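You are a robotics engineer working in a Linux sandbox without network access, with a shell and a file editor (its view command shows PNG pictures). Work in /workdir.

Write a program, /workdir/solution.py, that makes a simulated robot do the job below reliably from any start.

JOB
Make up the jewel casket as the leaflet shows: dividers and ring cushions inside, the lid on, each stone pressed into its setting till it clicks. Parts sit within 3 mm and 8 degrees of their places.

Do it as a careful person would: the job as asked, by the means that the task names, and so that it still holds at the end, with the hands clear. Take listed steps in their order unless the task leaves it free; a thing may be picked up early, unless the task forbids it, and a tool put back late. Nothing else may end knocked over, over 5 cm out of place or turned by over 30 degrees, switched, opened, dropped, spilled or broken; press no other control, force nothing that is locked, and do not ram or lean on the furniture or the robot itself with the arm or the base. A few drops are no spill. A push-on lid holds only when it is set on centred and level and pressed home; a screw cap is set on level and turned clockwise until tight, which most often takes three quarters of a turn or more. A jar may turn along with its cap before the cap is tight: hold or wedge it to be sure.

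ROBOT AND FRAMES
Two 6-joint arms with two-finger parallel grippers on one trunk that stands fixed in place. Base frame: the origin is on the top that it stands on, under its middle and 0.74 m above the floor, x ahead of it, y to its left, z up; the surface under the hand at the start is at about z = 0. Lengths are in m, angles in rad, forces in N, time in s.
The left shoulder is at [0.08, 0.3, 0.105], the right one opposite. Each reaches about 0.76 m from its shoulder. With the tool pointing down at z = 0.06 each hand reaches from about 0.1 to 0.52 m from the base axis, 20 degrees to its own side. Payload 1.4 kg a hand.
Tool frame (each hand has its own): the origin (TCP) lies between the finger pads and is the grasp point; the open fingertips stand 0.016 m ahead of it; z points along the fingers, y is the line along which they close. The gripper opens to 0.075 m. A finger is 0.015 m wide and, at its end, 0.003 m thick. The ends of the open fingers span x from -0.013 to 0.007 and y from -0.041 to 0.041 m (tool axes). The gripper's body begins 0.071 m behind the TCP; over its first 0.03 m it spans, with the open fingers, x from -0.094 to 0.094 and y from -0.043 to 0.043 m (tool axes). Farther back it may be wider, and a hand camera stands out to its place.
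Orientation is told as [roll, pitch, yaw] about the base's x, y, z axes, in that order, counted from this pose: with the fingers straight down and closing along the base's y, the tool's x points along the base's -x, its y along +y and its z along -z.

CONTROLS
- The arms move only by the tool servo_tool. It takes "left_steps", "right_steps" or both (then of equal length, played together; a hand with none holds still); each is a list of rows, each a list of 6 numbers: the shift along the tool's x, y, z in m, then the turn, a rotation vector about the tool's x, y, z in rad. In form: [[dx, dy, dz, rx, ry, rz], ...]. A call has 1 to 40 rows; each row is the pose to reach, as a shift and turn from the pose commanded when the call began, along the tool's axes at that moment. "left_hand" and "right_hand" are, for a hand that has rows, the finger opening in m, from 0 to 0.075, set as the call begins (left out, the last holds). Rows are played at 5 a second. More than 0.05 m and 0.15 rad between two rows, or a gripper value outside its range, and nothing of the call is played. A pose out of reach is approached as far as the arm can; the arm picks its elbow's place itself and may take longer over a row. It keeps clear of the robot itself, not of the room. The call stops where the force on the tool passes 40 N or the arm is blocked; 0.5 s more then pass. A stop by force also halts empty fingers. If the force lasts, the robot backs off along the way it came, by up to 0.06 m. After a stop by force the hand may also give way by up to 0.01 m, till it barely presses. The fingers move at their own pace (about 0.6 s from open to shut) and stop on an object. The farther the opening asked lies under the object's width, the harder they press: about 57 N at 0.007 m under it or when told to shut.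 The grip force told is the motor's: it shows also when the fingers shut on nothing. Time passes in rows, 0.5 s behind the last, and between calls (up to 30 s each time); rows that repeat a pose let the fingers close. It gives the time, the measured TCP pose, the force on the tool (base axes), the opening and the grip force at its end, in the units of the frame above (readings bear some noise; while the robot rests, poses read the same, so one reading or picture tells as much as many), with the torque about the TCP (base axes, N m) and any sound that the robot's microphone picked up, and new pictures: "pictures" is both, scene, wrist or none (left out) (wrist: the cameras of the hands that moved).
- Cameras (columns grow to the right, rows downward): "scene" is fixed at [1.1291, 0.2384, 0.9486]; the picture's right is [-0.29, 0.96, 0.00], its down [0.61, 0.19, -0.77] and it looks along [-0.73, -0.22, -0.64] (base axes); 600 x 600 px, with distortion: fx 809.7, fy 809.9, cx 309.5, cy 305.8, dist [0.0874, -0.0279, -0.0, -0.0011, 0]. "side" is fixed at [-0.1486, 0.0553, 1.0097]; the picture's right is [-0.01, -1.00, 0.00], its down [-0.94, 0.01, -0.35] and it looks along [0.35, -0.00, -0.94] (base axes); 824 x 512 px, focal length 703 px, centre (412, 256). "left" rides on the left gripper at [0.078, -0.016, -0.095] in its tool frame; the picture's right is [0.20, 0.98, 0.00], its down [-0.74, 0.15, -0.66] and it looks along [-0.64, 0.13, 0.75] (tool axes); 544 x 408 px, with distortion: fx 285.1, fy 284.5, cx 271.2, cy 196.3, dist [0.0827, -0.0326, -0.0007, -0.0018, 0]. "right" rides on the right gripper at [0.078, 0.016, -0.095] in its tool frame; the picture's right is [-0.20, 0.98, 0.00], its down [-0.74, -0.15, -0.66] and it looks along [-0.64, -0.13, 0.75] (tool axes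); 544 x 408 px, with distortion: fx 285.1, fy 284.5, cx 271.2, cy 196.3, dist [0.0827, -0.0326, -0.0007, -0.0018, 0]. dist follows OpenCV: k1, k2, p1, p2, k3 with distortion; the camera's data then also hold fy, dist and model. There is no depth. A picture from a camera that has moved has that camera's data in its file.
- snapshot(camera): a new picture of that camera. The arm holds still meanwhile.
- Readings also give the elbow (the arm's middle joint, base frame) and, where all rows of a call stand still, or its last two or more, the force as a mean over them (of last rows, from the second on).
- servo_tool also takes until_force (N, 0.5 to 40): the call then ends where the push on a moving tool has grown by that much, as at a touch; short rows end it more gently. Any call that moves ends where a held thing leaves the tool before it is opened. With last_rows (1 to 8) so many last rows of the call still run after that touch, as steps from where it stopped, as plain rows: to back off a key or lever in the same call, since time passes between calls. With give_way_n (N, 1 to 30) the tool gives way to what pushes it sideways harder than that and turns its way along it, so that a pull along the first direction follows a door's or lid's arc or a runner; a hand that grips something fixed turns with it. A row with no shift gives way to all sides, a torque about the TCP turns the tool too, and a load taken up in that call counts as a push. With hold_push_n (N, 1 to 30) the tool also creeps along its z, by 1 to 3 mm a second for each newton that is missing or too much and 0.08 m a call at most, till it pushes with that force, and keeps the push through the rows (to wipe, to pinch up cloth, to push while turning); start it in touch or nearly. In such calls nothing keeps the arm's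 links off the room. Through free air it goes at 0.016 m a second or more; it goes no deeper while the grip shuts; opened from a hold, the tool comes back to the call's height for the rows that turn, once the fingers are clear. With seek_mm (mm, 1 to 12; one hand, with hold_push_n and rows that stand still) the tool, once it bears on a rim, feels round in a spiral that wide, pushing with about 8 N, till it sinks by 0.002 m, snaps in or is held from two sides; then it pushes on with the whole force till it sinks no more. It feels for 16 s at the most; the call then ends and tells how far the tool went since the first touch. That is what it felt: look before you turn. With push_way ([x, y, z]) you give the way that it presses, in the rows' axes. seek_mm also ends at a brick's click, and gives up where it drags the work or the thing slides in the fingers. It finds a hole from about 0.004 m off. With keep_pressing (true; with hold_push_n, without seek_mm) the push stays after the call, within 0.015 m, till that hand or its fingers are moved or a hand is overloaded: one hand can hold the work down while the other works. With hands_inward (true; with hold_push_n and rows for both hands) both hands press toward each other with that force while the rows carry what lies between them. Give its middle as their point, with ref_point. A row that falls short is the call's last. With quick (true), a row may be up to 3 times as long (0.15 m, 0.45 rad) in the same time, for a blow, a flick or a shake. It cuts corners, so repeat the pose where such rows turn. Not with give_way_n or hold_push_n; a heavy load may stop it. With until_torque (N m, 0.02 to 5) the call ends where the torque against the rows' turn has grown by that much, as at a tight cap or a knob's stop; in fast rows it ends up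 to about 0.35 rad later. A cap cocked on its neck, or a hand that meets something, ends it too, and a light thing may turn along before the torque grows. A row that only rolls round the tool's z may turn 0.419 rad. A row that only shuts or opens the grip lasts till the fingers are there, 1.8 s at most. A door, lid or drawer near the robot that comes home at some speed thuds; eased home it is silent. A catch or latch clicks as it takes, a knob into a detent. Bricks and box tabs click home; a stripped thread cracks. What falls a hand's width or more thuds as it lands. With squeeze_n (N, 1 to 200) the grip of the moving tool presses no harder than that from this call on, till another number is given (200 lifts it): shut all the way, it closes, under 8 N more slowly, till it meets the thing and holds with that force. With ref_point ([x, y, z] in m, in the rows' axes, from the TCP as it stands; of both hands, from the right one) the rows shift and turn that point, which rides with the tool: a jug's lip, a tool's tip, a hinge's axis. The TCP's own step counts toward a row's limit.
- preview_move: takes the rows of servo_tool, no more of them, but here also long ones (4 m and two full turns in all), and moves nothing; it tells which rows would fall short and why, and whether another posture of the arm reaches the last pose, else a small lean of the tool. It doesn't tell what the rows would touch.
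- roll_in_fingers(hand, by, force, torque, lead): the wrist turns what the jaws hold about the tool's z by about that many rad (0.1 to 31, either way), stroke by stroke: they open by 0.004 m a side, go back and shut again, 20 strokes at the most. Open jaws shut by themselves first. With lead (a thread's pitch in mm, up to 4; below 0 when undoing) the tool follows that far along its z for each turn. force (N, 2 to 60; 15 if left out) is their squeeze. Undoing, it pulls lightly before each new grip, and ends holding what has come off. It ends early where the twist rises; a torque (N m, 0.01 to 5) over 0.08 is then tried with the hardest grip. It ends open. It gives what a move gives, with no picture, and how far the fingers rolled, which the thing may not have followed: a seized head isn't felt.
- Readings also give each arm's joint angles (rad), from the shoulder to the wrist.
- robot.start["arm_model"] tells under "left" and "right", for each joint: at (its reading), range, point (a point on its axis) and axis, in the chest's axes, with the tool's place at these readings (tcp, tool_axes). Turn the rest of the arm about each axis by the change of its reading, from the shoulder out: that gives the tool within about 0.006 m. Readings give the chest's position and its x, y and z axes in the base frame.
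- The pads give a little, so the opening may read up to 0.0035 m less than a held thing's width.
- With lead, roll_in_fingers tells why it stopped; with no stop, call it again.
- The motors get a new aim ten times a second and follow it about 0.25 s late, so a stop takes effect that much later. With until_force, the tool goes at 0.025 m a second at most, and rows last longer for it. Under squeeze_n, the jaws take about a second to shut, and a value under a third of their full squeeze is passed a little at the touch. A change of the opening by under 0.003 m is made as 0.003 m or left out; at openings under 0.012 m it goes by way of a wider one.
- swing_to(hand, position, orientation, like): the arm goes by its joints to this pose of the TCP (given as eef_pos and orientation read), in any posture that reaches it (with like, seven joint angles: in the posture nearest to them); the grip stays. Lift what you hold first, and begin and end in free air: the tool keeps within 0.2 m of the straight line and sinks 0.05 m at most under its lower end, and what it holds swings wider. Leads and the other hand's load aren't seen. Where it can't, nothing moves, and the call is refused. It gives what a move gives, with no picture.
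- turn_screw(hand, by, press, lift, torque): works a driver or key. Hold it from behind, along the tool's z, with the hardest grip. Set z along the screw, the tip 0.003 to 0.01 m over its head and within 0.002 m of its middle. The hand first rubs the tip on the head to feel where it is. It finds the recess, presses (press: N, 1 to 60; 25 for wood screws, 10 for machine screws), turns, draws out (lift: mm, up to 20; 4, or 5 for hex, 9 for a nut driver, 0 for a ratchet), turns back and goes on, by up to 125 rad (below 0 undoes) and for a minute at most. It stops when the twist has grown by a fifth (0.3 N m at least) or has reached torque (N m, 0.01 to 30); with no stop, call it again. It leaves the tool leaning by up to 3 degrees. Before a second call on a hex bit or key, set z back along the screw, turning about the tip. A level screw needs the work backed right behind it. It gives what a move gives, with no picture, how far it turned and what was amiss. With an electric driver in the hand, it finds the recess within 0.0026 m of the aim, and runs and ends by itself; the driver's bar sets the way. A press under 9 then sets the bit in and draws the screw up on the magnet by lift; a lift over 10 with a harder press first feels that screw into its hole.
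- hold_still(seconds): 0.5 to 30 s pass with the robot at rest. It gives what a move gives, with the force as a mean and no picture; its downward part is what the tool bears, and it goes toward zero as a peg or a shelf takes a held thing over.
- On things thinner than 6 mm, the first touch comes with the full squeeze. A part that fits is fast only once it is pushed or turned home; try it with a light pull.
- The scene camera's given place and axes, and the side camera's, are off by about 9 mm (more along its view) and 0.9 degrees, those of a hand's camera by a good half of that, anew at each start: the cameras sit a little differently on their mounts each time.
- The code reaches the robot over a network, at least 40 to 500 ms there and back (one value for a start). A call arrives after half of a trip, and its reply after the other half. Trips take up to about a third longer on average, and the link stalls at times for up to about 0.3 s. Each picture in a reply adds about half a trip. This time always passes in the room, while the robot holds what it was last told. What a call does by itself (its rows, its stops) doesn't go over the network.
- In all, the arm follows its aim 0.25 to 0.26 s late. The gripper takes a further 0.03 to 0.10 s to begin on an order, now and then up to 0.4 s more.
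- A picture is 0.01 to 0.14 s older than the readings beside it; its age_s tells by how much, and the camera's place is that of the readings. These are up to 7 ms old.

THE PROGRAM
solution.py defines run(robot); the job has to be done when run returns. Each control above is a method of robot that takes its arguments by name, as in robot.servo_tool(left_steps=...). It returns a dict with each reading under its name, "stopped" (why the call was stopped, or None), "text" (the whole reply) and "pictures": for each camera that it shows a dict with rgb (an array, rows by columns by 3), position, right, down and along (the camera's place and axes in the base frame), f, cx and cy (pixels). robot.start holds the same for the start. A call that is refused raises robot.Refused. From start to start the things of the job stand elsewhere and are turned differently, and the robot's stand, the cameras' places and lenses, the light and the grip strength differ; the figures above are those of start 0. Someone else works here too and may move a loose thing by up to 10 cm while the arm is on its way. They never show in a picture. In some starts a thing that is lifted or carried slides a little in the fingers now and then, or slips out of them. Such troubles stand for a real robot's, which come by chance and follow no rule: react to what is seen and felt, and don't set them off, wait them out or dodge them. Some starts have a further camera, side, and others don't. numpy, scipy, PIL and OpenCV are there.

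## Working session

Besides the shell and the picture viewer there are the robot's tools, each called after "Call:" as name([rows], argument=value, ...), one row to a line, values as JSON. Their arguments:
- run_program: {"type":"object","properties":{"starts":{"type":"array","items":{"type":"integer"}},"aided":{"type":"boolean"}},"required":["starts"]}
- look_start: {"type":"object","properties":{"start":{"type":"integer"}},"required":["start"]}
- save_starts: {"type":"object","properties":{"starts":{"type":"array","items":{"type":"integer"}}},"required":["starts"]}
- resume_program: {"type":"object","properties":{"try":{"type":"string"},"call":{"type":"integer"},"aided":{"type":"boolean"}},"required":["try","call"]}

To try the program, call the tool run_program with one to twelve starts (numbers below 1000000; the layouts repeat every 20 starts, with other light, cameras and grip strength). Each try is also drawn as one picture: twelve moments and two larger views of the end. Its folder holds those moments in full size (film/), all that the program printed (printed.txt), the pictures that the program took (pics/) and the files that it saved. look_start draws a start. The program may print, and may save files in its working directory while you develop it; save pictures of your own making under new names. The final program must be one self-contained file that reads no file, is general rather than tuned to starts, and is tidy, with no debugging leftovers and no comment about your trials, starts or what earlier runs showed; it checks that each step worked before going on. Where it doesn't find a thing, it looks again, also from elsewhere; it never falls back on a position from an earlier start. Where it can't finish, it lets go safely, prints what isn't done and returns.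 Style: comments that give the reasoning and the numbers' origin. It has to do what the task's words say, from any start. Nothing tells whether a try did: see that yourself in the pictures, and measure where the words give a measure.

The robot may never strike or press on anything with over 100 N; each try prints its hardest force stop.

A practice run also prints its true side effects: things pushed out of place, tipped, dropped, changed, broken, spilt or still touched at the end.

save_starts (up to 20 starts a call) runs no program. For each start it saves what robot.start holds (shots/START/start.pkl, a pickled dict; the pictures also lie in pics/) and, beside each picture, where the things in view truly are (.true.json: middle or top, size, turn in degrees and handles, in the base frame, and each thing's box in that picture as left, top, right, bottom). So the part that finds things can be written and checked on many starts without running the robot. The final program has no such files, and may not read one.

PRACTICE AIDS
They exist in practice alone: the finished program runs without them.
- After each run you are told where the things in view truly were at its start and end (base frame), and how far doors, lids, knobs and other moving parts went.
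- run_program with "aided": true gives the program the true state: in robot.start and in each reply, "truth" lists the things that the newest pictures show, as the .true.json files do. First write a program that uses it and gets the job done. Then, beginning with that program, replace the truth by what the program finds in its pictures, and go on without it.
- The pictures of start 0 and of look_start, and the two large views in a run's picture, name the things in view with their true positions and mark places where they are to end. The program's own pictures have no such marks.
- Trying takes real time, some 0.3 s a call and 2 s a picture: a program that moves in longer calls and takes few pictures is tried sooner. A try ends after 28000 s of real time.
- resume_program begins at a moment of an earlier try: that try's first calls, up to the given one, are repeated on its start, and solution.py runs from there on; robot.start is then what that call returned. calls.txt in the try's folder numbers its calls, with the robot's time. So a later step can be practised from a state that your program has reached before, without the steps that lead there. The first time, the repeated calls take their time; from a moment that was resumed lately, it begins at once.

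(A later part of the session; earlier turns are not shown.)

```bash
cd /workdir && cat src/40_arm*
```

```text
# ---------------------------------------------------------------- moving an arm

WIDE_OPEN = 0.075
TRAVEL_HEIGHT = 0.115  # the fingertips then pass 2 cm over a stone on the knob of the closed lid
FREE_RADIUS = 0.165  # from the arm's first axis; nearer, a rolling hand may meet the shoulder
LIMIT_MARGIN = 0.025  # rad kept from a joint's end, so that small corrections remain possible
STIFFNESS = np.array([80, 80, 80, 10, 10, 10.0])  # N m per rad, from each joint's give under load
STEP = 2.5 * MM  # a little more than the joints' friction swallows
MOST_LAG = np.r_[3 * MM, 3 * MM, 2.5 * MM, np.full(3, 1.2 * DEG)]  # about 1.5 N and 0.2 N m
RUBBING_LAG = MOST_LAG * (3, 3, 1, 1, 1, 1)


class Trouble(Exception):
    """A step did not work out; the text says what was seen or felt."""


def between(start, end, share):
    """The pose at this share of the straight way from one pose to another."""
    return start @ from_twist(np.multiply.outer(share, to_twist(inverse(start) @ end)))


class Arm:
    """One arm with its hand and camera. Its poses are the true ones, in the bench frame."""

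    def __init__(self, robot, side):
        self.robot, self.side = robot, side
        self.chain = Chain(robot.start['arm_model'][side], np.array(robot.start['chest position']))
        self.calibration = Calibration(self.chain)
        self.reply = robot.start
        self.angles = self._read_angles()
        self.aim = self.angles  # where the arm would be if nothing held it back
        self.thrust = np.zeros(6)  # the part of the aim that is meant as a push
        self.heard = ''
        self.fell_short = False
        self.load = None  # the part in the fingers
        self.load_gap = 0.0  # the opening at which they closed on it
        picture = robot.start['pictures'][side]
        axes = np.column_stack([picture[key] for key in ('right', 'down', 'along')])
        camera = pose(picture['position'], Rotation.from_matrix(axes).as_rotvec())
        self.mount = inverse(self.chain.forward(self.angles)[0]) @ camera
        self.stated_lens = self.mount[:3, 3]
        self.mount_doubt = spread(np.array([6, 5, 9]) * MM, 0.35 * DEG)
        self.mount_views = []
        self.gain = np.ones(3)
        self.placed = False  # whether it knows where the bench is
        view = View(picture, self.gain)
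        self._calibrate_mount(view)
        # The fingers serve as a grey card until the mat is found.
        view.camera = self.mount
        fingers = view.without([solid.corners for solid in finger_solids(self.gap)[:4]], 0).blocked
        self.gain = FINGER_COLOUR / np.median(view.rgb[cv2.erode(fingers, np.ones((5, 5))) > 0], axis=0)

    def _read_angles(self):
        """The joint angles behind the read pose, which has more digits than they have."""
        roll, pitch, yaw = self.reply[self.side + '_orientation']
        rough = np.array(self.reply[self.side + '_joint angles'])[JOINTS]
        read = tool_pose(self.reply[self.side + '_eef_pos'], yaw, pitch, roll)
        exact, found = self.chain.solve(read, rough)
        return exact if found else rough

    @property
    def tool(self):
        return self.calibration.tool(self.angles)

    @property
    def gap(self):
        return self.reply[self.side + '_finger_gap']

    @property
    def foot(self):
        """Where the arm's first axis stands."""
        return apply(self.calibration.ends()[0], self.chain.points[0]) * (1, 1, 0)

    def hand(self, gap=WIDE_OPEN):
        return np.vstack([hand_points(gap), HAND_CAMERA + self.mount[:3, 3]])

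    # ------------------------------------------------------------ postures

    def reach(self, tools, gap=WIDE_OPEN):
        """Readings for some poses, and the margin that the arm has left there: the least that a
        joint can still turn, or 4 mrad for each mm between the hand and the arm itself. That
        room is not known exactly, so a pose that seems to lack 3 mm of it is still worth a try."""
        angles, margins = self.calibration.angles_for(tools)
        near = (margins > 0) & (length((tools[:, :3, 3] - self.foot)[:, :2]) < 0.24)
        room = self.chain.room(angles[near], hand_points(gap), self.stated_lens)
        margins[near] = np.minimum(margins[near], LIMIT_MARGIN + 4 * (room + 3 * MM))
        return angles, margins

    def posture(self, target, margin=LIMIT_MARGIN):
        """Readings for a pose, or for the nearest with the same TCP. The wrist's pitch ends at
        88 degrees, so high or far away the fingers have to point outward."""
        axis = unit(np.cross(target[:3, 3] - self.foot, UP))
        leans = np.arange(0, 70, 2)[:, None] * DEG
        leaning = pose(target[:3, 3], axis * leans) @ pose(-target[:3, 3]) @ target
        angles, margins = self.calibration.angles_for(leaning)
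        angles[:, 5] = np.clip(angles[:, 5], *(self.chain.limits[5] + (0.03, -0.03)))
        usable = (margins != -1) & (self.chain.margin(angles) > margin)
        if not usable.any():
            raise Trouble(f'the {self.side} arm cannot reach that far')
        return angles[usable.argmax()]

    def aim_at(self, point, distance, roll=0.0):
        """Readings that point the fingers at a point from this far, as upright as possible, or
        None. The camera's clearest view is of what lies that way."""
        outward = point - self.foot
        leans = np.arange(0, 55, 5)[:, None] * DEG
        tools = (pose(point, unit(np.cross(outward, UP)) * leans)
                 @ tool_pose(UP * distance, np.arctan2(outward[1], outward[0]) + roll))
        angles, margins = self.reach(tools)
        usable = (margins > LIMIT_MARGIN) & (tools[:, 2, 3] > TRAVEL_HEIGHT - 5 * MM)
        return angles[usable.argmax()] if usable.any() else None

    def _joint_steps(self, start, end, stride):
        """Even steps between two postures, short enough for servo_tool's 0.05 m and 0.15 rad."""
        probes = self.chain.forward(np.linspace(start, end, 9))[0]
        moves = to_twist(inverse(probes[:-1]) @ probes[1:])
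        count = 8 * max(length(moves[:, :3]).max() / stride, length(moves[:, 3:]).max() / 0.13)
        return list(np.linspace(start, end, int(count) + 2)[1:])

    def _route(self, stations):
        """Readings that lead by the joints through some postures without sagging on the way."""
        path = [self.angles]
        for station in stations:
            for step in self._joint_steps(path[-1], station, 0.1):
                place = self.calibration.tool(step)
                sagging = TRAVEL_HEIGHT - 5 * MM - place[2, 3]
                lifted = self.posture(raised(place, sagging)) if sagging > 0 else step
                path += self._joint_steps(path[-1], lifted, 0.035)
        return path[1:]

    # ------------------------------------------------------------ calls to the robot

    def _take_in(self, reply):
        self.reply, before = reply, self.angles
        self.angles = self._read_angles()
        self.calibration.travel(self.angles - before)
        self.heard += str(reply.get('heard') or '')
        self.fell_short = any('out of reach' in key for key in reply)
        if reply['stopped'] or self.fell_short:  # the command then ends where the arm does
            self.aim, self.thrust = self.angles, np.zeros(6)
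        if self.load is not None and (self.gap < self.load_gap / 2
                                      or 'left the tool' in str(reply['stopped'])):
            part = self.unload()
            part.place = level(part.place, MAT_TOP)  # the search for it begins straight below
            raise Trouble('it slipped out of the fingers')
        if reply['stopped']:
            raise Trouble(f'the {self.side} arm was {reply["stopped"]}')

    def unload(self):
        """Notes that the fingers no longer hold their part, and gives it."""
        part, self.load = self.load, None
        part.place, part.hold, part.seen_from = self.tool @ part.hold, None, np.inf
        return part

    def rest(self):
        self._take_in(self.robot.hold_still(seconds=0.5))

    def send(self, rows, gap=None, **options):
        """One call of servo_tool."""
        options[self.side + '_steps'] = np.asarray(rows, float).tolist()
        if gap is not None:
            options[self.side + '_hand'] = float(np.clip(gap, 0, WIDE_OPEN))
        self._take_in(self.robot.servo_tool(**options))

    def set_gap(self, gap, **options):
        """Moves the fingers and waits for them at rest, since the arm trembles during rows."""
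        self.send(np.zeros((1, 6)), gap, **options)
        for _ in range(5):
            before = self.gap
            self.rest()
            note('      gap', None, None, want=round(gap * 1e3, 1), before=round(before * 1e3, 1), now=round(self.gap * 1e3, 1))  #D
            if abs(self.gap - before) < 0.3 * MM:
                break

    def _follow(self, path, **options):
        """Plays a list of joint readings. Rows count from the last command."""
        for first in range(0, len(path), 20):
            steps = np.array(path[first:first + 20])
            origin = inverse(self.chain.forward(self.aim)[0])
            self.aim = steps[-1]
            self.send(to_twist(origin @ self.chain.forward(steps)[0]), **options)
            if self.fell_short:
                note('  short', None, None, text=self.reply['text'].split('arm can: ')[-1][:130])  #D
                break

    def _fly(self, path, **options):
        """In free air the rows are counted from the read pose, which cancels the sag so far."""
        self.aim, self.thrust = self.angles + self.thrust, np.zeros(6)
        self._follow(path, **options)

    # ------------------------------------------------------------ through free air

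    def move(self, target, stride=0.015, **options):
        """Goes straight to a pose, with the fingers leaning where the reach requires it."""
        start, path = self.tool, [self.angles]
        count = int(length(target[:3, 3] - start[:3, 3]) / stride) + 1
        for place in between(start, target, np.arange(1, count + 1) / count):
            path += self._joint_steps(path[-1], self.posture(place, 0.003), 1.3 * stride)
        self._fly(path[1:], **options)

    def _station(self, place):
        """The nearest pose at which the hand can swing and roll freely."""
        outward = (place[:3, 3] - self.foot) * (1, 1, 0)
        return pose(unit(outward) * max(FREE_RADIUS - length(outward), 0)
                    + UP * max(TRAVEL_HEIGHT - place[2, 3], 0)) @ place

    def rise(self):
        station = self._station(self.tool)
        shift = station[:3, 3] - self.tool[:3, 3]
        if length(shift[:2]) > 4 * MM and self.tool[2, 3] < 0.045:  # still among the parts
            self.move(raised(self.tool, 20 * MM))
        if length(shift) > 4 * MM:
            self.move(station, stride=0.02)

    def swing(self, angles, obstacles, **options):
        """Goes to a posture above all that lies on the bench. The joints' own way is an arc; if
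        that comes near something tall, the hand goes by a point nearer to the shoulder."""
        self.rise()
        hand = self.hand()
        halfway = self.calibration.tool((self.angles + angles) / 2)
        inward = unit((self.foot - halfway[:3, 3]) * (1, 1, 0))
        routes = []
        for detour in (0, 0.04, 0.08, -0.05):
            via = self._station(pose(inward * detour + UP * 0.02) @ halfway)
            path = self._route([self.posture(via)] * (detour != 0) + [angles])
            room = clearance(self.calibration.tool(np.array(path)), hand, obstacles)
            routes.append((room.min(), path))
            if room.min() > min(0.015, room[0], room[-1]) - MM:
                break
        self._fly(max(routes, key=lambda route: route[0])[1], **options)

    def travel(self, target, obstacles, **options):
        """Goes to a pose from above."""
        self.swing(self.posture(self._station(target)), obstacles, **options)
        self.move(target, stride=0.02)

    # ------------------------------------------------------------ in and near touch

    def creep(self, target, force=0.0, most_lag=MOST_LAG):
        """A small, exact move that is safe in touch, with a downward push in N.

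        Friction leaves the arm short of its aim, so that lag is added to the next aim; but only
        up to a limit, lest the push on whatever blocks the way add up. The push itself comes
        from aiming each joint as far ahead as its stiffness needs for its share of the force.
        """
        slope = self.chain.jacobian(self.angles)[1]
        lag = np.clip(slope @ (self.aim - self.thrust - self.angles), -most_lag, most_lag)
        angles, margin = self.calibration.angles_for(target, self.angles)
        if margin < -0.03:
            raise Trouble(f'the {self.side} arm cannot reach that far')
        self.thrust = -force * slope[2] / STIFFNESS
        aim = angles + np.linalg.solve(slope, lag) + self.thrust
        self._follow(self._joint_steps(self.aim, aim, 0.012))

    def ease(self):
        """Takes every push back; else the hand would spring as soon as the fingers open."""
        path = self._joint_steps(self.aim, self.angles, 0.012)
        self.thrust = np.zeros(6)
        self._follow(path)

    def lower(self, target, feel=(), push=1.0):
        """Goes down to a pose in small steps. As no joint reverses on the way, the tool keeps
        within 0.3 mm of the line. Where it comes to bear on something, it adds the push (N), and
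        then rubs toward each shift in feel until it sinks again. Gives the height that is left."""
        shifts, aside, stalls = iter(feel), np.zeros(3), 0
        left = lowest = self.tool[2, 3] - target[2, 3]
        for _ in range(150):
            if left < 0.5 * MM or (stalls >= 2 and left < 1.2 * MM):
                break
            if stalls > 1 and stalls % 3 == 1:
                aside = next(shifts, None)
                if aside is None:
                    break
            step = np.clip(0.6 * left, MM, STEP)  # a joint that sticks jumps by two steps later
            self.creep(pose(aside + UP * max(left - step, 0)) @ target, push * (stalls >= 2),
                       RUBBING_LAG if stalls >= 4 else MOST_LAG)
            left = self.tool[2, 3] - target[2, 3]
            note('      lower', self, target, sunk=round((lowest - left) * 1e3, 1), aside=aside * 1e3)  #D
            stalls = 0 if lowest - left > step / 4 else stalls + 1
            lowest = min(lowest, left)
            if stalls == 0 and aside.any():
                aside = (self.tool[:3, 3] - target[:3, 3]) * (1, 1, 0)
        return left

    # ------------------------------------------------------------ the camera

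    def _view(self, picture, tool, gap):
        view = View(picture, self.gain)
        view.camera = tool @ self.mount
        hand = [solid.corners for solid in finger_solids(gap)] + [HAND_FACE]
        return view.without([apply(tool, corners) for corners in hand], 3)

    def picture(self):
        """A view from the hand's camera, posed as the calibration expects."""
        self.rest()
        picture = self.robot.snapshot(camera=self.side)['pictures'][self.side]
        self._calibrate_mount(View(picture, self.gain))
        return self._view(picture, self.tool, self.gap)

    def blank_view(self):
        """The geometry of a view with open fingers, in the tool frame, for planning."""
        return self._view(self.robot.start['pictures'][self.side], np.eye(4), WIDE_OPEN)

    def _calibrate_mount(self, view):
        """The camera sits up to 2 cm off its stated place; the empty fingers show where. That is
        too far for one search, so the first fit starts from all round. A few more views, at
        other openings, then fix the place to about 0.1 mm."""
        opening = round(self.gap, 2)
        if self.load is not None or self.gap < 0.015 or self.mount_views.count(opening) >= 2:
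            return
        view.camera = self.mount

        def fit_from(guess, reaches):
            return Fit([view], finger_solids(self.gap), guess, self.mount_doubt, reaches,
                       hidden_on_fingers)

        guess = np.eye(4)
        if not self.mount_views:
            shifts = np.array(list(itertools.product((-8, 0, 8), (-6, 0, 6), (-13, 0, 13)))) * MM
            guess = max((fit_from(pose(shift), (20, 10, 4)) for shift in shifts),
                        key=lambda fit: fit.quality).place
        fit = fit_from(guess, (5, 3, 2, 2))
        note('    mount', None, None, side=self.side, share=round(fit.share, 2), at=(inverse(fit.place) @ self.mount)[:3, 3] * 1e3)  #D
        if fit.share > 0.65:
            self.mount, self.mount_doubt = inverse(fit.place) @ self.mount, fit.covariance
            self.mount_views.append(opening)

    def balance_colours(self, view):
        """Scales the colour channels so that the mat always looks the same, whatever the light."""
        colours, valid, points = view.plan(MAT_TOP, (0, 0), MAT_HALF - 0.01, 4 * MM)
        valid &= (np.abs(points[..., :2]) > (0.065, 0.09)).any(-1) & is_mat(colours)
        if valid.sum() > 100:
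            change = MAT_COLOUR / np.median(colours[valid], axis=0)
            self.gain = self.gain * change
            view.rgb *= change.astype(np.float32)
```

```bash
cd /workdir && cat src/50_parts*
```

```text
# ---------------------------------------------------------------- the parts of the kit
# A part's own frame has its origin in the middle of its foot, and x along its length.

BEZEL_TOP, KNOB_TOP = 11.8, 29.8  # mm over the lid's foot

# The tool's pose in the part's frame, the width between the pads, whether the part has to be set
# down and taken anew before it can go in, and how much worse it is than the ideal grip.
Grip = collections.namedtuple('Grip', 'pose width rough fault')


def grip(point, depth, width, azimuth=0, lean=0, roll=0, rough=False, fault=0.0):
    """A grip whose fingertips reach some depth past a point (mm and degrees). Leaning turns the
    hand about the line along which it closes, so the pads still lie flat; rolling does not."""
    turned = (pose(np.multiply(point, MM), UP * azimuth * DEG) @ pose(turn=(0, lean * DEG, 0))
              @ pose(turn=(roll * DEG, 0, 0)))
    return Grip(turned @ tool_pose(UP * (FINGERTIP - depth * MM)), width * MM, rough or roll != 0,
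                fault + abs(lean) / 60 + abs(roll) / 30 + 0.3 * rough)


def stone_grips(corners, turns):
    """Upright, the tips end 5.1 mm over the stone's foot: on its girdle, yet above the setting.
    From the side or from below they only have to get past its middle. Only a grip across the
    flats is exact; the others serve to get a stone out of a tight place or on to its foot."""
    grips = []
    for azimuth in range(0, 360 // turns, 15):
        width = round(np.ptp(apply(flat(0, 0, 0, -azimuth * DEG), corners)[:, 1]) / MM)
        square = azimuth % 90 == 0
        grips += [grip((0, 0, 7), depth, width, azimuth, lean, roll, azimuth != 0,
                       0.1 * (depth < 1.5) + 0.3 * (not square))
                  for lean in range(-180, 180, 6 if square else 18)
                  for depth in ([max(1.9 - abs(lean) / 10, 1)] if abs(lean) < 20 else [1.3, 3.5])
                  for roll in ((0, -12, 12, -22, 22) if square and lean % 18 == 0 else [0])]
    return grips


def cushion_grips():
    """End to end, by the upper half: the fingers then stay above the dividers."""
    return [grip((0, 0, 11), 0, across, azimuth, lean, roll, azimuth == 0)
            for azimuth, across in ((90, 39), (0, 36)) for lean in range(-180, 180, 6)
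            for roll in (0, -10, 10, -20, 20, -30, 30)]


def divider_grips(ideal):
    """Deep, so that the divider does not pivot, and beside its middle, where the other one
    crosses. The ideal place is given along the tool's x, which points toward the camera."""
    return [grip((x, 0, 22), 14, 3, lean=lean, fault=abs(x - ideal) / 60)
            for x in (-22, -12, 12, 22) for lean in range(-24, 25, 6)]


def knob_grips():
    return [grip((0, 0, 22), 4.5, 21, azimuth, lean)
            for azimuth in range(0, 180, 15) for lean in range(-18, 19, 6)]


class Kind:
    """A kind of part. Its seats are (x, y, z, yaw) in mm and degrees, in the frame of the casket or
    of the lid. It looks the same after 1 / turns of a full turn. The last stretch of its way in,
    the lead, has to be straight down. Tilted by one of the rests, it can lie on a level top."""

    def __init__(self, name, corners, seats, turns, grips, lead, rests=(0,), marks=None,
                 squeeze=200):
        self.name, self.corners, self.grips = name, corners, grips
        self.marks, self.squeeze = marks, squeeze
        self.seats = [flat(x * MM, y * MM, z * MM, yaw * DEG) for x, y, z, yaw in seats]
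        self.turns = flat(0, 0, 0, np.arange(turns) * 2 * np.pi / turns)
        self.lead, self.rests = lead * MM, np.array(rests) * DEG
        self.size = corners.max(0)  # half length, half width and height
        self.middle = UP * self.size[2] / 2
        self.radius = np.median(length(corners - self.middle))
        self.round = turns > 4


def divider(name, half, seats, ideal):
    corners = block(-half, half, -1.5, 1.5, 0, 22)
    return Kind(name, corners, seats, 2, divider_grips(ideal), 33, marks=[Solid(corners, 'divider')])


def stone(name, corners, settings, turns, rests=(0, 90, 135), top=BEZEL_TOP):
    """A seated stone's foot lies 2.8 mm under the top of its bezel."""
    return Kind(name, corners, [(x, y, top - 2.8, 0) for x, y in settings], turns,
                stone_grips(corners, turns), 6, rests)


def bezel(shape, middle, top=BEZEL_TOP):
    return Solid(stack((shape + middle, top - 3.3), (shape + middle, top)), 'gold')


CORNER_SETTINGS = list(itertools.product((-50, 50), (-29, 29)))
OVAL_SETTINGS, SQUARE_SETTINGS = [(0, -30), (0, 30)], [(-36, 0), (36, 0)]
BEZELS = ([bezel(oval(8.6, 8.6), middle) for middle in CORNER_SETTINGS]
          + [bezel(oval(12.56, 8.6), middle) for middle in OVAL_SETTINGS]
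          + [bezel(cut_square(8.63, 2.4), middle) for middle in SQUARE_SETTINGS]
          + [bezel(oval(9.5, 9.5), (0, 0), KNOB_TOP)])

LONG_DIVIDER = divider('long divider', 63.5, [(0, 0, 16, 90)], -12)
SHORT_DIVIDER = divider('short divider', 41.5, [(0, -22, 16, 0), (0, 22, 16, 0)], 12)
CUSHION = Kind('cushion', rounded_block(19.2, 17.55, 19.6, 4.1),
               [(-20.2, 0, 16, 90), (20.2, 0, 16, 90)], 2, cushion_grips(), 22, (0, 90, 180),
               squeeze=20)  # narrows the foam by 4 mm, which eases it between the dividers
LID = Kind('lid', np.vstack([block(-68, 68, -46.65, 46.65, 0, 8.5), BEZELS[-1].corners]),
           [(0, 0, 40, 90)], 2, knob_grips(), 10, marks=BEZELS)
TURQUOISE = stone('turquoise', cabochon(6.85, 6.85), CORNER_SETTINGS, 24)
CARNELIAN = stone('carnelian', cabochon(11, 6.9), OVAL_SETTINGS, 2)
LAPIS = stone('lapis', stack((cut_square(7.08, 1.85), 0), (cut_square(7.08, 1.85), 8.8),
                             (cut_square(3.1, 0.8), 14)), SQUARE_SETTINGS, 4, (0, 90, 135, 180))
AMETHYST = stone('amethyst', cabochon(7.95, 7.95), [(0, 0)], 24, top=KNOB_TOP)
DIVIDERS = [LONG_DIVIDER, SHORT_DIVIDER]
STONES = [TURQUOISE, CARNELIAN, LAPIS, AMETHYST]
KIT = DIVIDERS + [CUSHION, LID] + STONES  # in the leaflet's order


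def turned_spread(frame, shift, turn):
    """A covariance given along the tool's axes, for the axes of a pose in the tool frame."""
    turning = np.kron(np.eye(2), frame[:3, :3])
    return turning.T @ spread(shift, turn) @ turning


class Part:
    """One part, and where it is believed to be."""

    def __init__(self, kind, place, whole=True):
        self.kind, self.place = kind, place
        self.whole = whole  # whether all of it was in view when it was spotted
        self.hold = None  # its pose in the tool frame, while a hand has it
        self.seat = None  # its number among the kind's seats, once it is fitted
        self.misses = 0  # the views in a row that should have shown it and did not
        self.seen_from = np.inf  # the distance of the view that placed it
        self.sure = True  # which way up it lies
        self.tries = 0  # how often it could not be taken

    @property
    def middle(self):
        return apply(self.place, self.kind.middle)

    @property
    def corners(self):
        return apply(self.place, self.kind.corners)

    def obstacles(self, doubt=2):
        """Loose parts count as 2 mm larger, since some have only been seen from afar."""
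        a, b, height = self.kind.size / MM + (doubt if self.seat is None else 0.5)
        if self.kind is LID:
            return [box(self.place, a, b, 0, BEZEL_TOP), box(self.place, 11, None, 0, KNOB_TOP)]
        return [box(self.place, a, None if self.kind.round else b, 0, height)]

    def share_in_sight(self, view, obstacles):
        """How much of it a view has to show, if it is still there."""
        points = self.middle + (self.corners - self.middle)[::1 + len(self.kind.corners) // 20] * 0.8
        shown = view.shows(view.project(points), 8) & (length(points - view.eye) < 0.3)
        for obstacle in obstacles:
            if shown.any() and obstacle.top > self.middle[2]:
                shown &= ~obstacle.hides(points, view.eye)
        return shown.mean()


class Panel(Part):
    """The lid or a divider: flat parts, which are found by the edges of their marks."""

    def _fit(self, views, guess, covariance, reaches):
        fit = Fit(views, self.kind.marks, guess, covariance, reaches, slack=0.4 * MM)
        fit.place = pose(fit.shifts[-1]) @ fit.place  # as the last view has it
        return fit

    def _upright_fit(self, views, height, reaches):
        return self._fit(views, level(self.place, height),
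                         spread((4 * MM, 4 * MM, 0.3 * MM), np.array([0.2, 0.2, 4]) * DEG), reaches)

    def locate(self, views, floors, neighbours=(), reaches=(8, 5, 3, 2, 2)):
        """Fits its pose to some views, as standing on a floor unless they clearly say otherwise.
        Gives whether it was found."""
        height = min((floor.top for floor in floors), key=lambda top: abs(top - self.place[2, 3]))
        fit = self._upright_fit(views, height, reaches)
        if fit.quality < 0.55:
            free = self._fit(views, self.place, spread(4 * MM, 5 * DEG), reaches)
            fit = free if free.quality > fit.quality + 0.15 else fit
        if len(views) > 1: note('    locate', None, None, kind=self.kind.name, tilt=round(tilt_of(fit.place) / DEG, 1), n=fit.count, share=round(fit.share, 2), q=round(fit.quality, 2))  #D
        if fit.count > 25 and fit.share > 0.45:
            self.place = fit.place
            return True
        return False

    def follow(self, view, floors):
        """Whether a view shows it. Only views about as near as the best so far move it."""
        distance, before = length(self.middle - view.eye), self.place
        if distance > 0.33 or not self.locate([view], floors):
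            return False
        if distance > 1.2 * self.seen_from:
            self.place = before
        self.seen_from = min(self.seen_from, distance)
        return True

    def confirm(self, view, floors):
        """Whether what was spotted in a view is truly such a part."""
        self.seen_from = length(self.middle - view.eye)
        return self.locate([view], floors, reaches=(14, 10, 7, 5, 3, 2, 2))

    def in_hand(self, view, tool):
        """Its pose in the tool frame as a view shows it, or None. The pads fix all but the
        slide and the pivot between them; the lid's round knob can also spin and tip."""
        turn = (3, 5, 3) if self.kind is LID else (0.3, 3, 0.15)
        covariance = turned_spread(self.hold, np.array([2, 0.3, 2]) * MM, np.array(turn) * DEG)
        fit = self._fit([view], tool @ self.hold, covariance, (12, 8, 5, 3, 2, 2))
        note('    in hand', None, None, n=fit.count, share=round(fit.share, 2), q=round(fit.quality, 2))  #D
        return inverse(tool) @ fit.place if fit.count > 20 and fit.share > 0.4 else None


class Lump(Part):
    """A stone or a cushion, found by its colour. It may lie any way up."""

    def blob_in(self, view):
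        size = self.kind.radius / length(self.middle - view.eye)
        blobs = [blob for blob in find_blobs(view, self.kind.name)
                 if blob.miss(self.middle) < self.kind.size[0] + 5 * MM
                 and (blob.vivid or 0.7 < blob.radius / size < 1.3)]
        return min(blobs, key=lambda blob: blob.miss(self.middle), default=None)

    def follow(self, view, floors):
        """Whether a view shows it. Only views about as near as the best so far move it."""
        blob, distance = self.blob_in(view), length(self.middle - view.eye)
        if (blob and blob.whole > 0.8 and distance < 1.2 * self.seen_from
                and blob.radius * distance < 1.35 * self.kind.radius):  # else two have merged
            self.place = pose(blob.at_height(self.middle[2]) - self.middle) @ self.place
            self.seen_from = min(self.seen_from, distance)
        return blob is not None

    confirm = follow

    def _guesses(self, middles, tilts):
        """Poses with these middles and tilts, tipped every way over each of its sides."""
        spins = [0] if self.kind.round else range(0, 360 // len(self.kind.turns), 90)
        return [pose(middle, UP * azimuth * DEG) @ pose(turn=(0, tilt, 0))
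                @ pose(-self.kind.middle, UP * spin * DEG)
                for middle in middles for tilt in tilts for spin in spins
                for azimuth in (range(0, 360, 45) if 0 < tilt < np.pi else [0, 30, 60])]

    def _unlikeliness(self, places, floors, neighbours):
        """What poses cost beyond their fit. Any pose but the upright one is charged 12, about what
        it gains on the outlines by having more freedom. A pose is charged 45 more if it would fall:
        it has to lie at rest on the floor under its middle, or else lean on something."""
        kind = self.kind
        skin = apply(places, np.vstack([kind.corners * (scale, scale, 1) for scale in (1, 0.5, 0)]))
        lowest, tilts = skin[..., 2].min(1), tilt_of(places)
        below = apply(places, kind.middle) * (1, 1, 0) + np.outer(lowest, UP)
        borne = np.any([(np.abs(floor.top - lowest) < 2 * MM) & (floor.distance(below) < 2 * MM)
                        for floor in floors], 0)
        resting = borne & (np.abs(tilts[:, None] - kind.rests).min(1) < 5 * DEG)
        gaps = np.min([np.where(thing.top > lowest + 3 * MM, thing.distance(skin).min(1), np.inf)
                       for thing in floors + neighbours
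                       if thing.distance(self.middle) < 3 * kind.radius or thing is floors[0]], 0)
        possible = (resting | (gaps < 2.5 * MM) & (tilts > 5 * DEG)) & (gaps > -4 * MM)
        return 12 * (tilts > DEG) + 45 * ~possible + 20 * (kind is CUSHION) * (tilts > 60 * DEG)

    def _bare_foot(self, place, blob):
        """Whether the foot, in this pose, faces the eye and is evenly shaded there, as a flat face
        is. An outline hardly tells the top from the foot."""
        if unit(place[:3, 3] - blob.eye) @ place[:3, 2] < 0.35:
            return False
        rings = np.vstack([oval(*self.kind.size[:2] * scale, 12) for scale in (0.2, 0.45, 0.7)])
        shades = blob.view.sample(blob.view.project(apply(place, np.c_[rings, np.zeros(36)]))[None])
        return shades.sum(2).std() < 0.08 * shades.sum(2).mean()

    def locate(self, views, floors, neighbours):
        """Fits its pose to some close views, starting from every way it might lie. Gives whether
        it was found; it is sure if no pose with another side up fits nearly as well."""
        kind, blobs = self.kind, [self.blob_in(view) for view in views]
        if blobs[-1] is None:
            return False
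        middle = crossing([blob for blob in blobs if blob], self.middle)
        blobs = [blob.before(floors, middle) for blob in blobs if blob]
        if blobs[-1].whole < 0.25:
            return False
        blobs = [blob for blob in blobs if blob.whole >= 0.25]
        heights = np.unique([floor.top for floor in floors if floor.distance(middle) < 4 * kind.radius]
                            + [0])
        middles = [middle] if len(blobs) > 1 else [blobs[0].at_height(height + kind.middle[2])
                                                   for height in heights]
        fits = [fit_blobs(kind.corners, blobs, self._guesses(middles, tilts), spread(5 * MM, turn), heights)
                for tilts, turn in ((kind.rests, (0.002, 0.002, 0.5)), (np.array([30, 140]) * DEG, 0.4))]
        places, costs = (np.concatenate(column) for column in zip(*fits))
        costs += self._unlikeliness(places, floors, neighbours)
        costs -= [15 * sum(self._bare_foot(place, blob) for blob in blobs) for place in places]
        place = places[costs.argmin()]
        rival = costs[places[:, :3, 2] @ place[:3, 2] < np.cos(25 * DEG)].min()
        note('    locate', None, None, kind=self.kind.name, planes=[len(b.normals) for b in blobs], cost=round(costs.min()), margin=round(rival - costs.min()), tilt=round(tilt_of(place) / DEG))  #D
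        if costs.min() > 3 * sum(len(blob.normals) for blob in blobs) + 20:
            return False
        if kind.round and tilt_of(place) > 5 * DEG:  # lets its y, where the pads go, lie level
            place = place @ flat(0, 0, 0, np.arctan2(place[2, 1], place[2, 0]))
        self.place, self.sure = place, rival > costs.min() + 20
        return True

    def in_hand(self, view, tool):
        """Its pose in the tool frame as a view shows it, or None."""
        blob = self.blob_in(view)
        if blob is None or len(blob.normals) < 5:
            return None
        turn = (12, 8, 6) if self.kind is CUSHION else (1, 3, 1)
        covariance = turned_spread(inverse(tool), np.array([1.5, 0.2, 1]) * MM, np.array(turn) * DEG)
        places, costs = fit_blobs(self.kind.corners, [blob], [tool @ self.hold], covariance)
        note('    in hand', None, None, planes=len(blob.normals), cost=round(costs[0]))  #D
        return inverse(tool) @ places[0]


# ---------------------------------------------------------------- spotting parts in a view

def spot_lumps(view, kind, floors):
    """A part for each patch that has the kind's colour, and its size if it rests on a floor."""
    for blob in find_blobs(view, kind.name):
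        if not blob.vivid or blob.whole < 0.6 or blob.ray[2] > -0.3:
            continue
        found = []
        for floor in floors:
            middle = blob.at_height(floor.top + kind.middle[2])
            radius = blob.radius * length(middle - view.eye)
            if (floor.distance(middle - kind.middle) < kind.size[1]
                    and all(other.distance(middle) > 0 and not other.hides(middle, view.eye)
                            for other in floors)):
                found.append((abs(np.log(radius / kind.radius)), middle))
        error, middle = min(found, key=lambda entry: entry[0], default=(np.inf, None))
        if error < 0.3 and length(middle - view.eye) < 0.4:
            yield Lump(kind, pose(middle - kind.middle))


def spot_dividers(view):
    """A part for each long, narrow piece of wood on the mat."""
    step = 1.5 * MM
    colours, valid, points = view.plan(MAT_TOP + 11 * MM, (0, 0), MAT_HALF + 0.02, step)
    behind = view.eye + (points - view.eye) * (view.eye[2] - MAT_TOP) / (view.eye[2] - points[..., 2:])
    wood = (valid & (redness(colours) > 0.15) & (blueness(colours) < -0.15)
            & (np.abs(behind[..., :2]) < MAT_HALF - 3 * MM).all(-1)
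            & ~FRAME_BOX.hides(behind, view.eye, 3 * MM) & ~CASKET_BOX.hides(behind, view.eye, 3 * MM))
    count, labels = cv2.connectedComponents(wood.astype(np.uint8))
    cut_off = labels[cv2.dilate((~valid).astype(np.uint8), np.ones((3, 3))) > 0]
    for label in np.flatnonzero(np.bincount(labels.ravel())[1:] > 80) + 1:
        cells = points[labels == label]
        axis = np.linalg.eigh(np.cov(cells.T))[1][:, -1]
        along, across = (cells - cells.mean(0)) @ axis, (cells - cells.mean(0)) @ np.cross(UP, axis)
        # Seen aslant, a divider's height adds to its length.
        ray = cells.mean(0) - view.eye
        half = (np.ptp(along) - abs(ray @ axis / ray[2]) * 18 * MM) / 2
        middle = cells.mean(0) + axis * (along.max() + along.min()) / 2
        for kind in DIVIDERS:
            least = 12 * MM if label in cut_off else kind.size[0] - 8 * MM
            if least < half < kind.size[0] + 8 * MM and across.std() < min(15 * MM, along.std() / 2):
                yield Panel(kind, flat(*middle[:2], MAT_TOP, np.arctan2(axis[1], axis[0])),
                            label not in cut_off)


def spot_lid(view):
    """A part for the place where gold lies most like the lid's bezels."""
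    step = 2.5 * MM
    colours, valid, points = view.plan(MAT_TOP + 7 * MM, view.eye, (0.3, 0.3), step)
    gold = np.clip((-blueness(colours) - 0.2 - np.abs(redness(colours) - 0.1)) / 0.2, 0, 1)

    def pattern(yaw):
        x, y = turned_grid(0.085, step, yaw)
        rings = np.any([np.hypot(x / MM - u, y / MM - v) < 9
                        for u, v in CORNER_SETTINGS + OVAL_SETTINGS + SQUARE_SETTINGS], 0)
        plate = (np.abs(x) < 62 * MM) & (np.abs(y) < 41 * MM) & (np.hypot(x, y) > 20 * MM) & ~rings
        return (rings / rings.sum() - plate / plate.sum()).astype(np.float32)

    score, cell, yaw = best_pattern_match(gold, valid, pattern, np.arange(0, 180, 5) * DEG)
    if score > 0.15:
        yield Panel(LID, flat(*points[cell][:2], MAT_TOP - 4 * MM, yaw))
```

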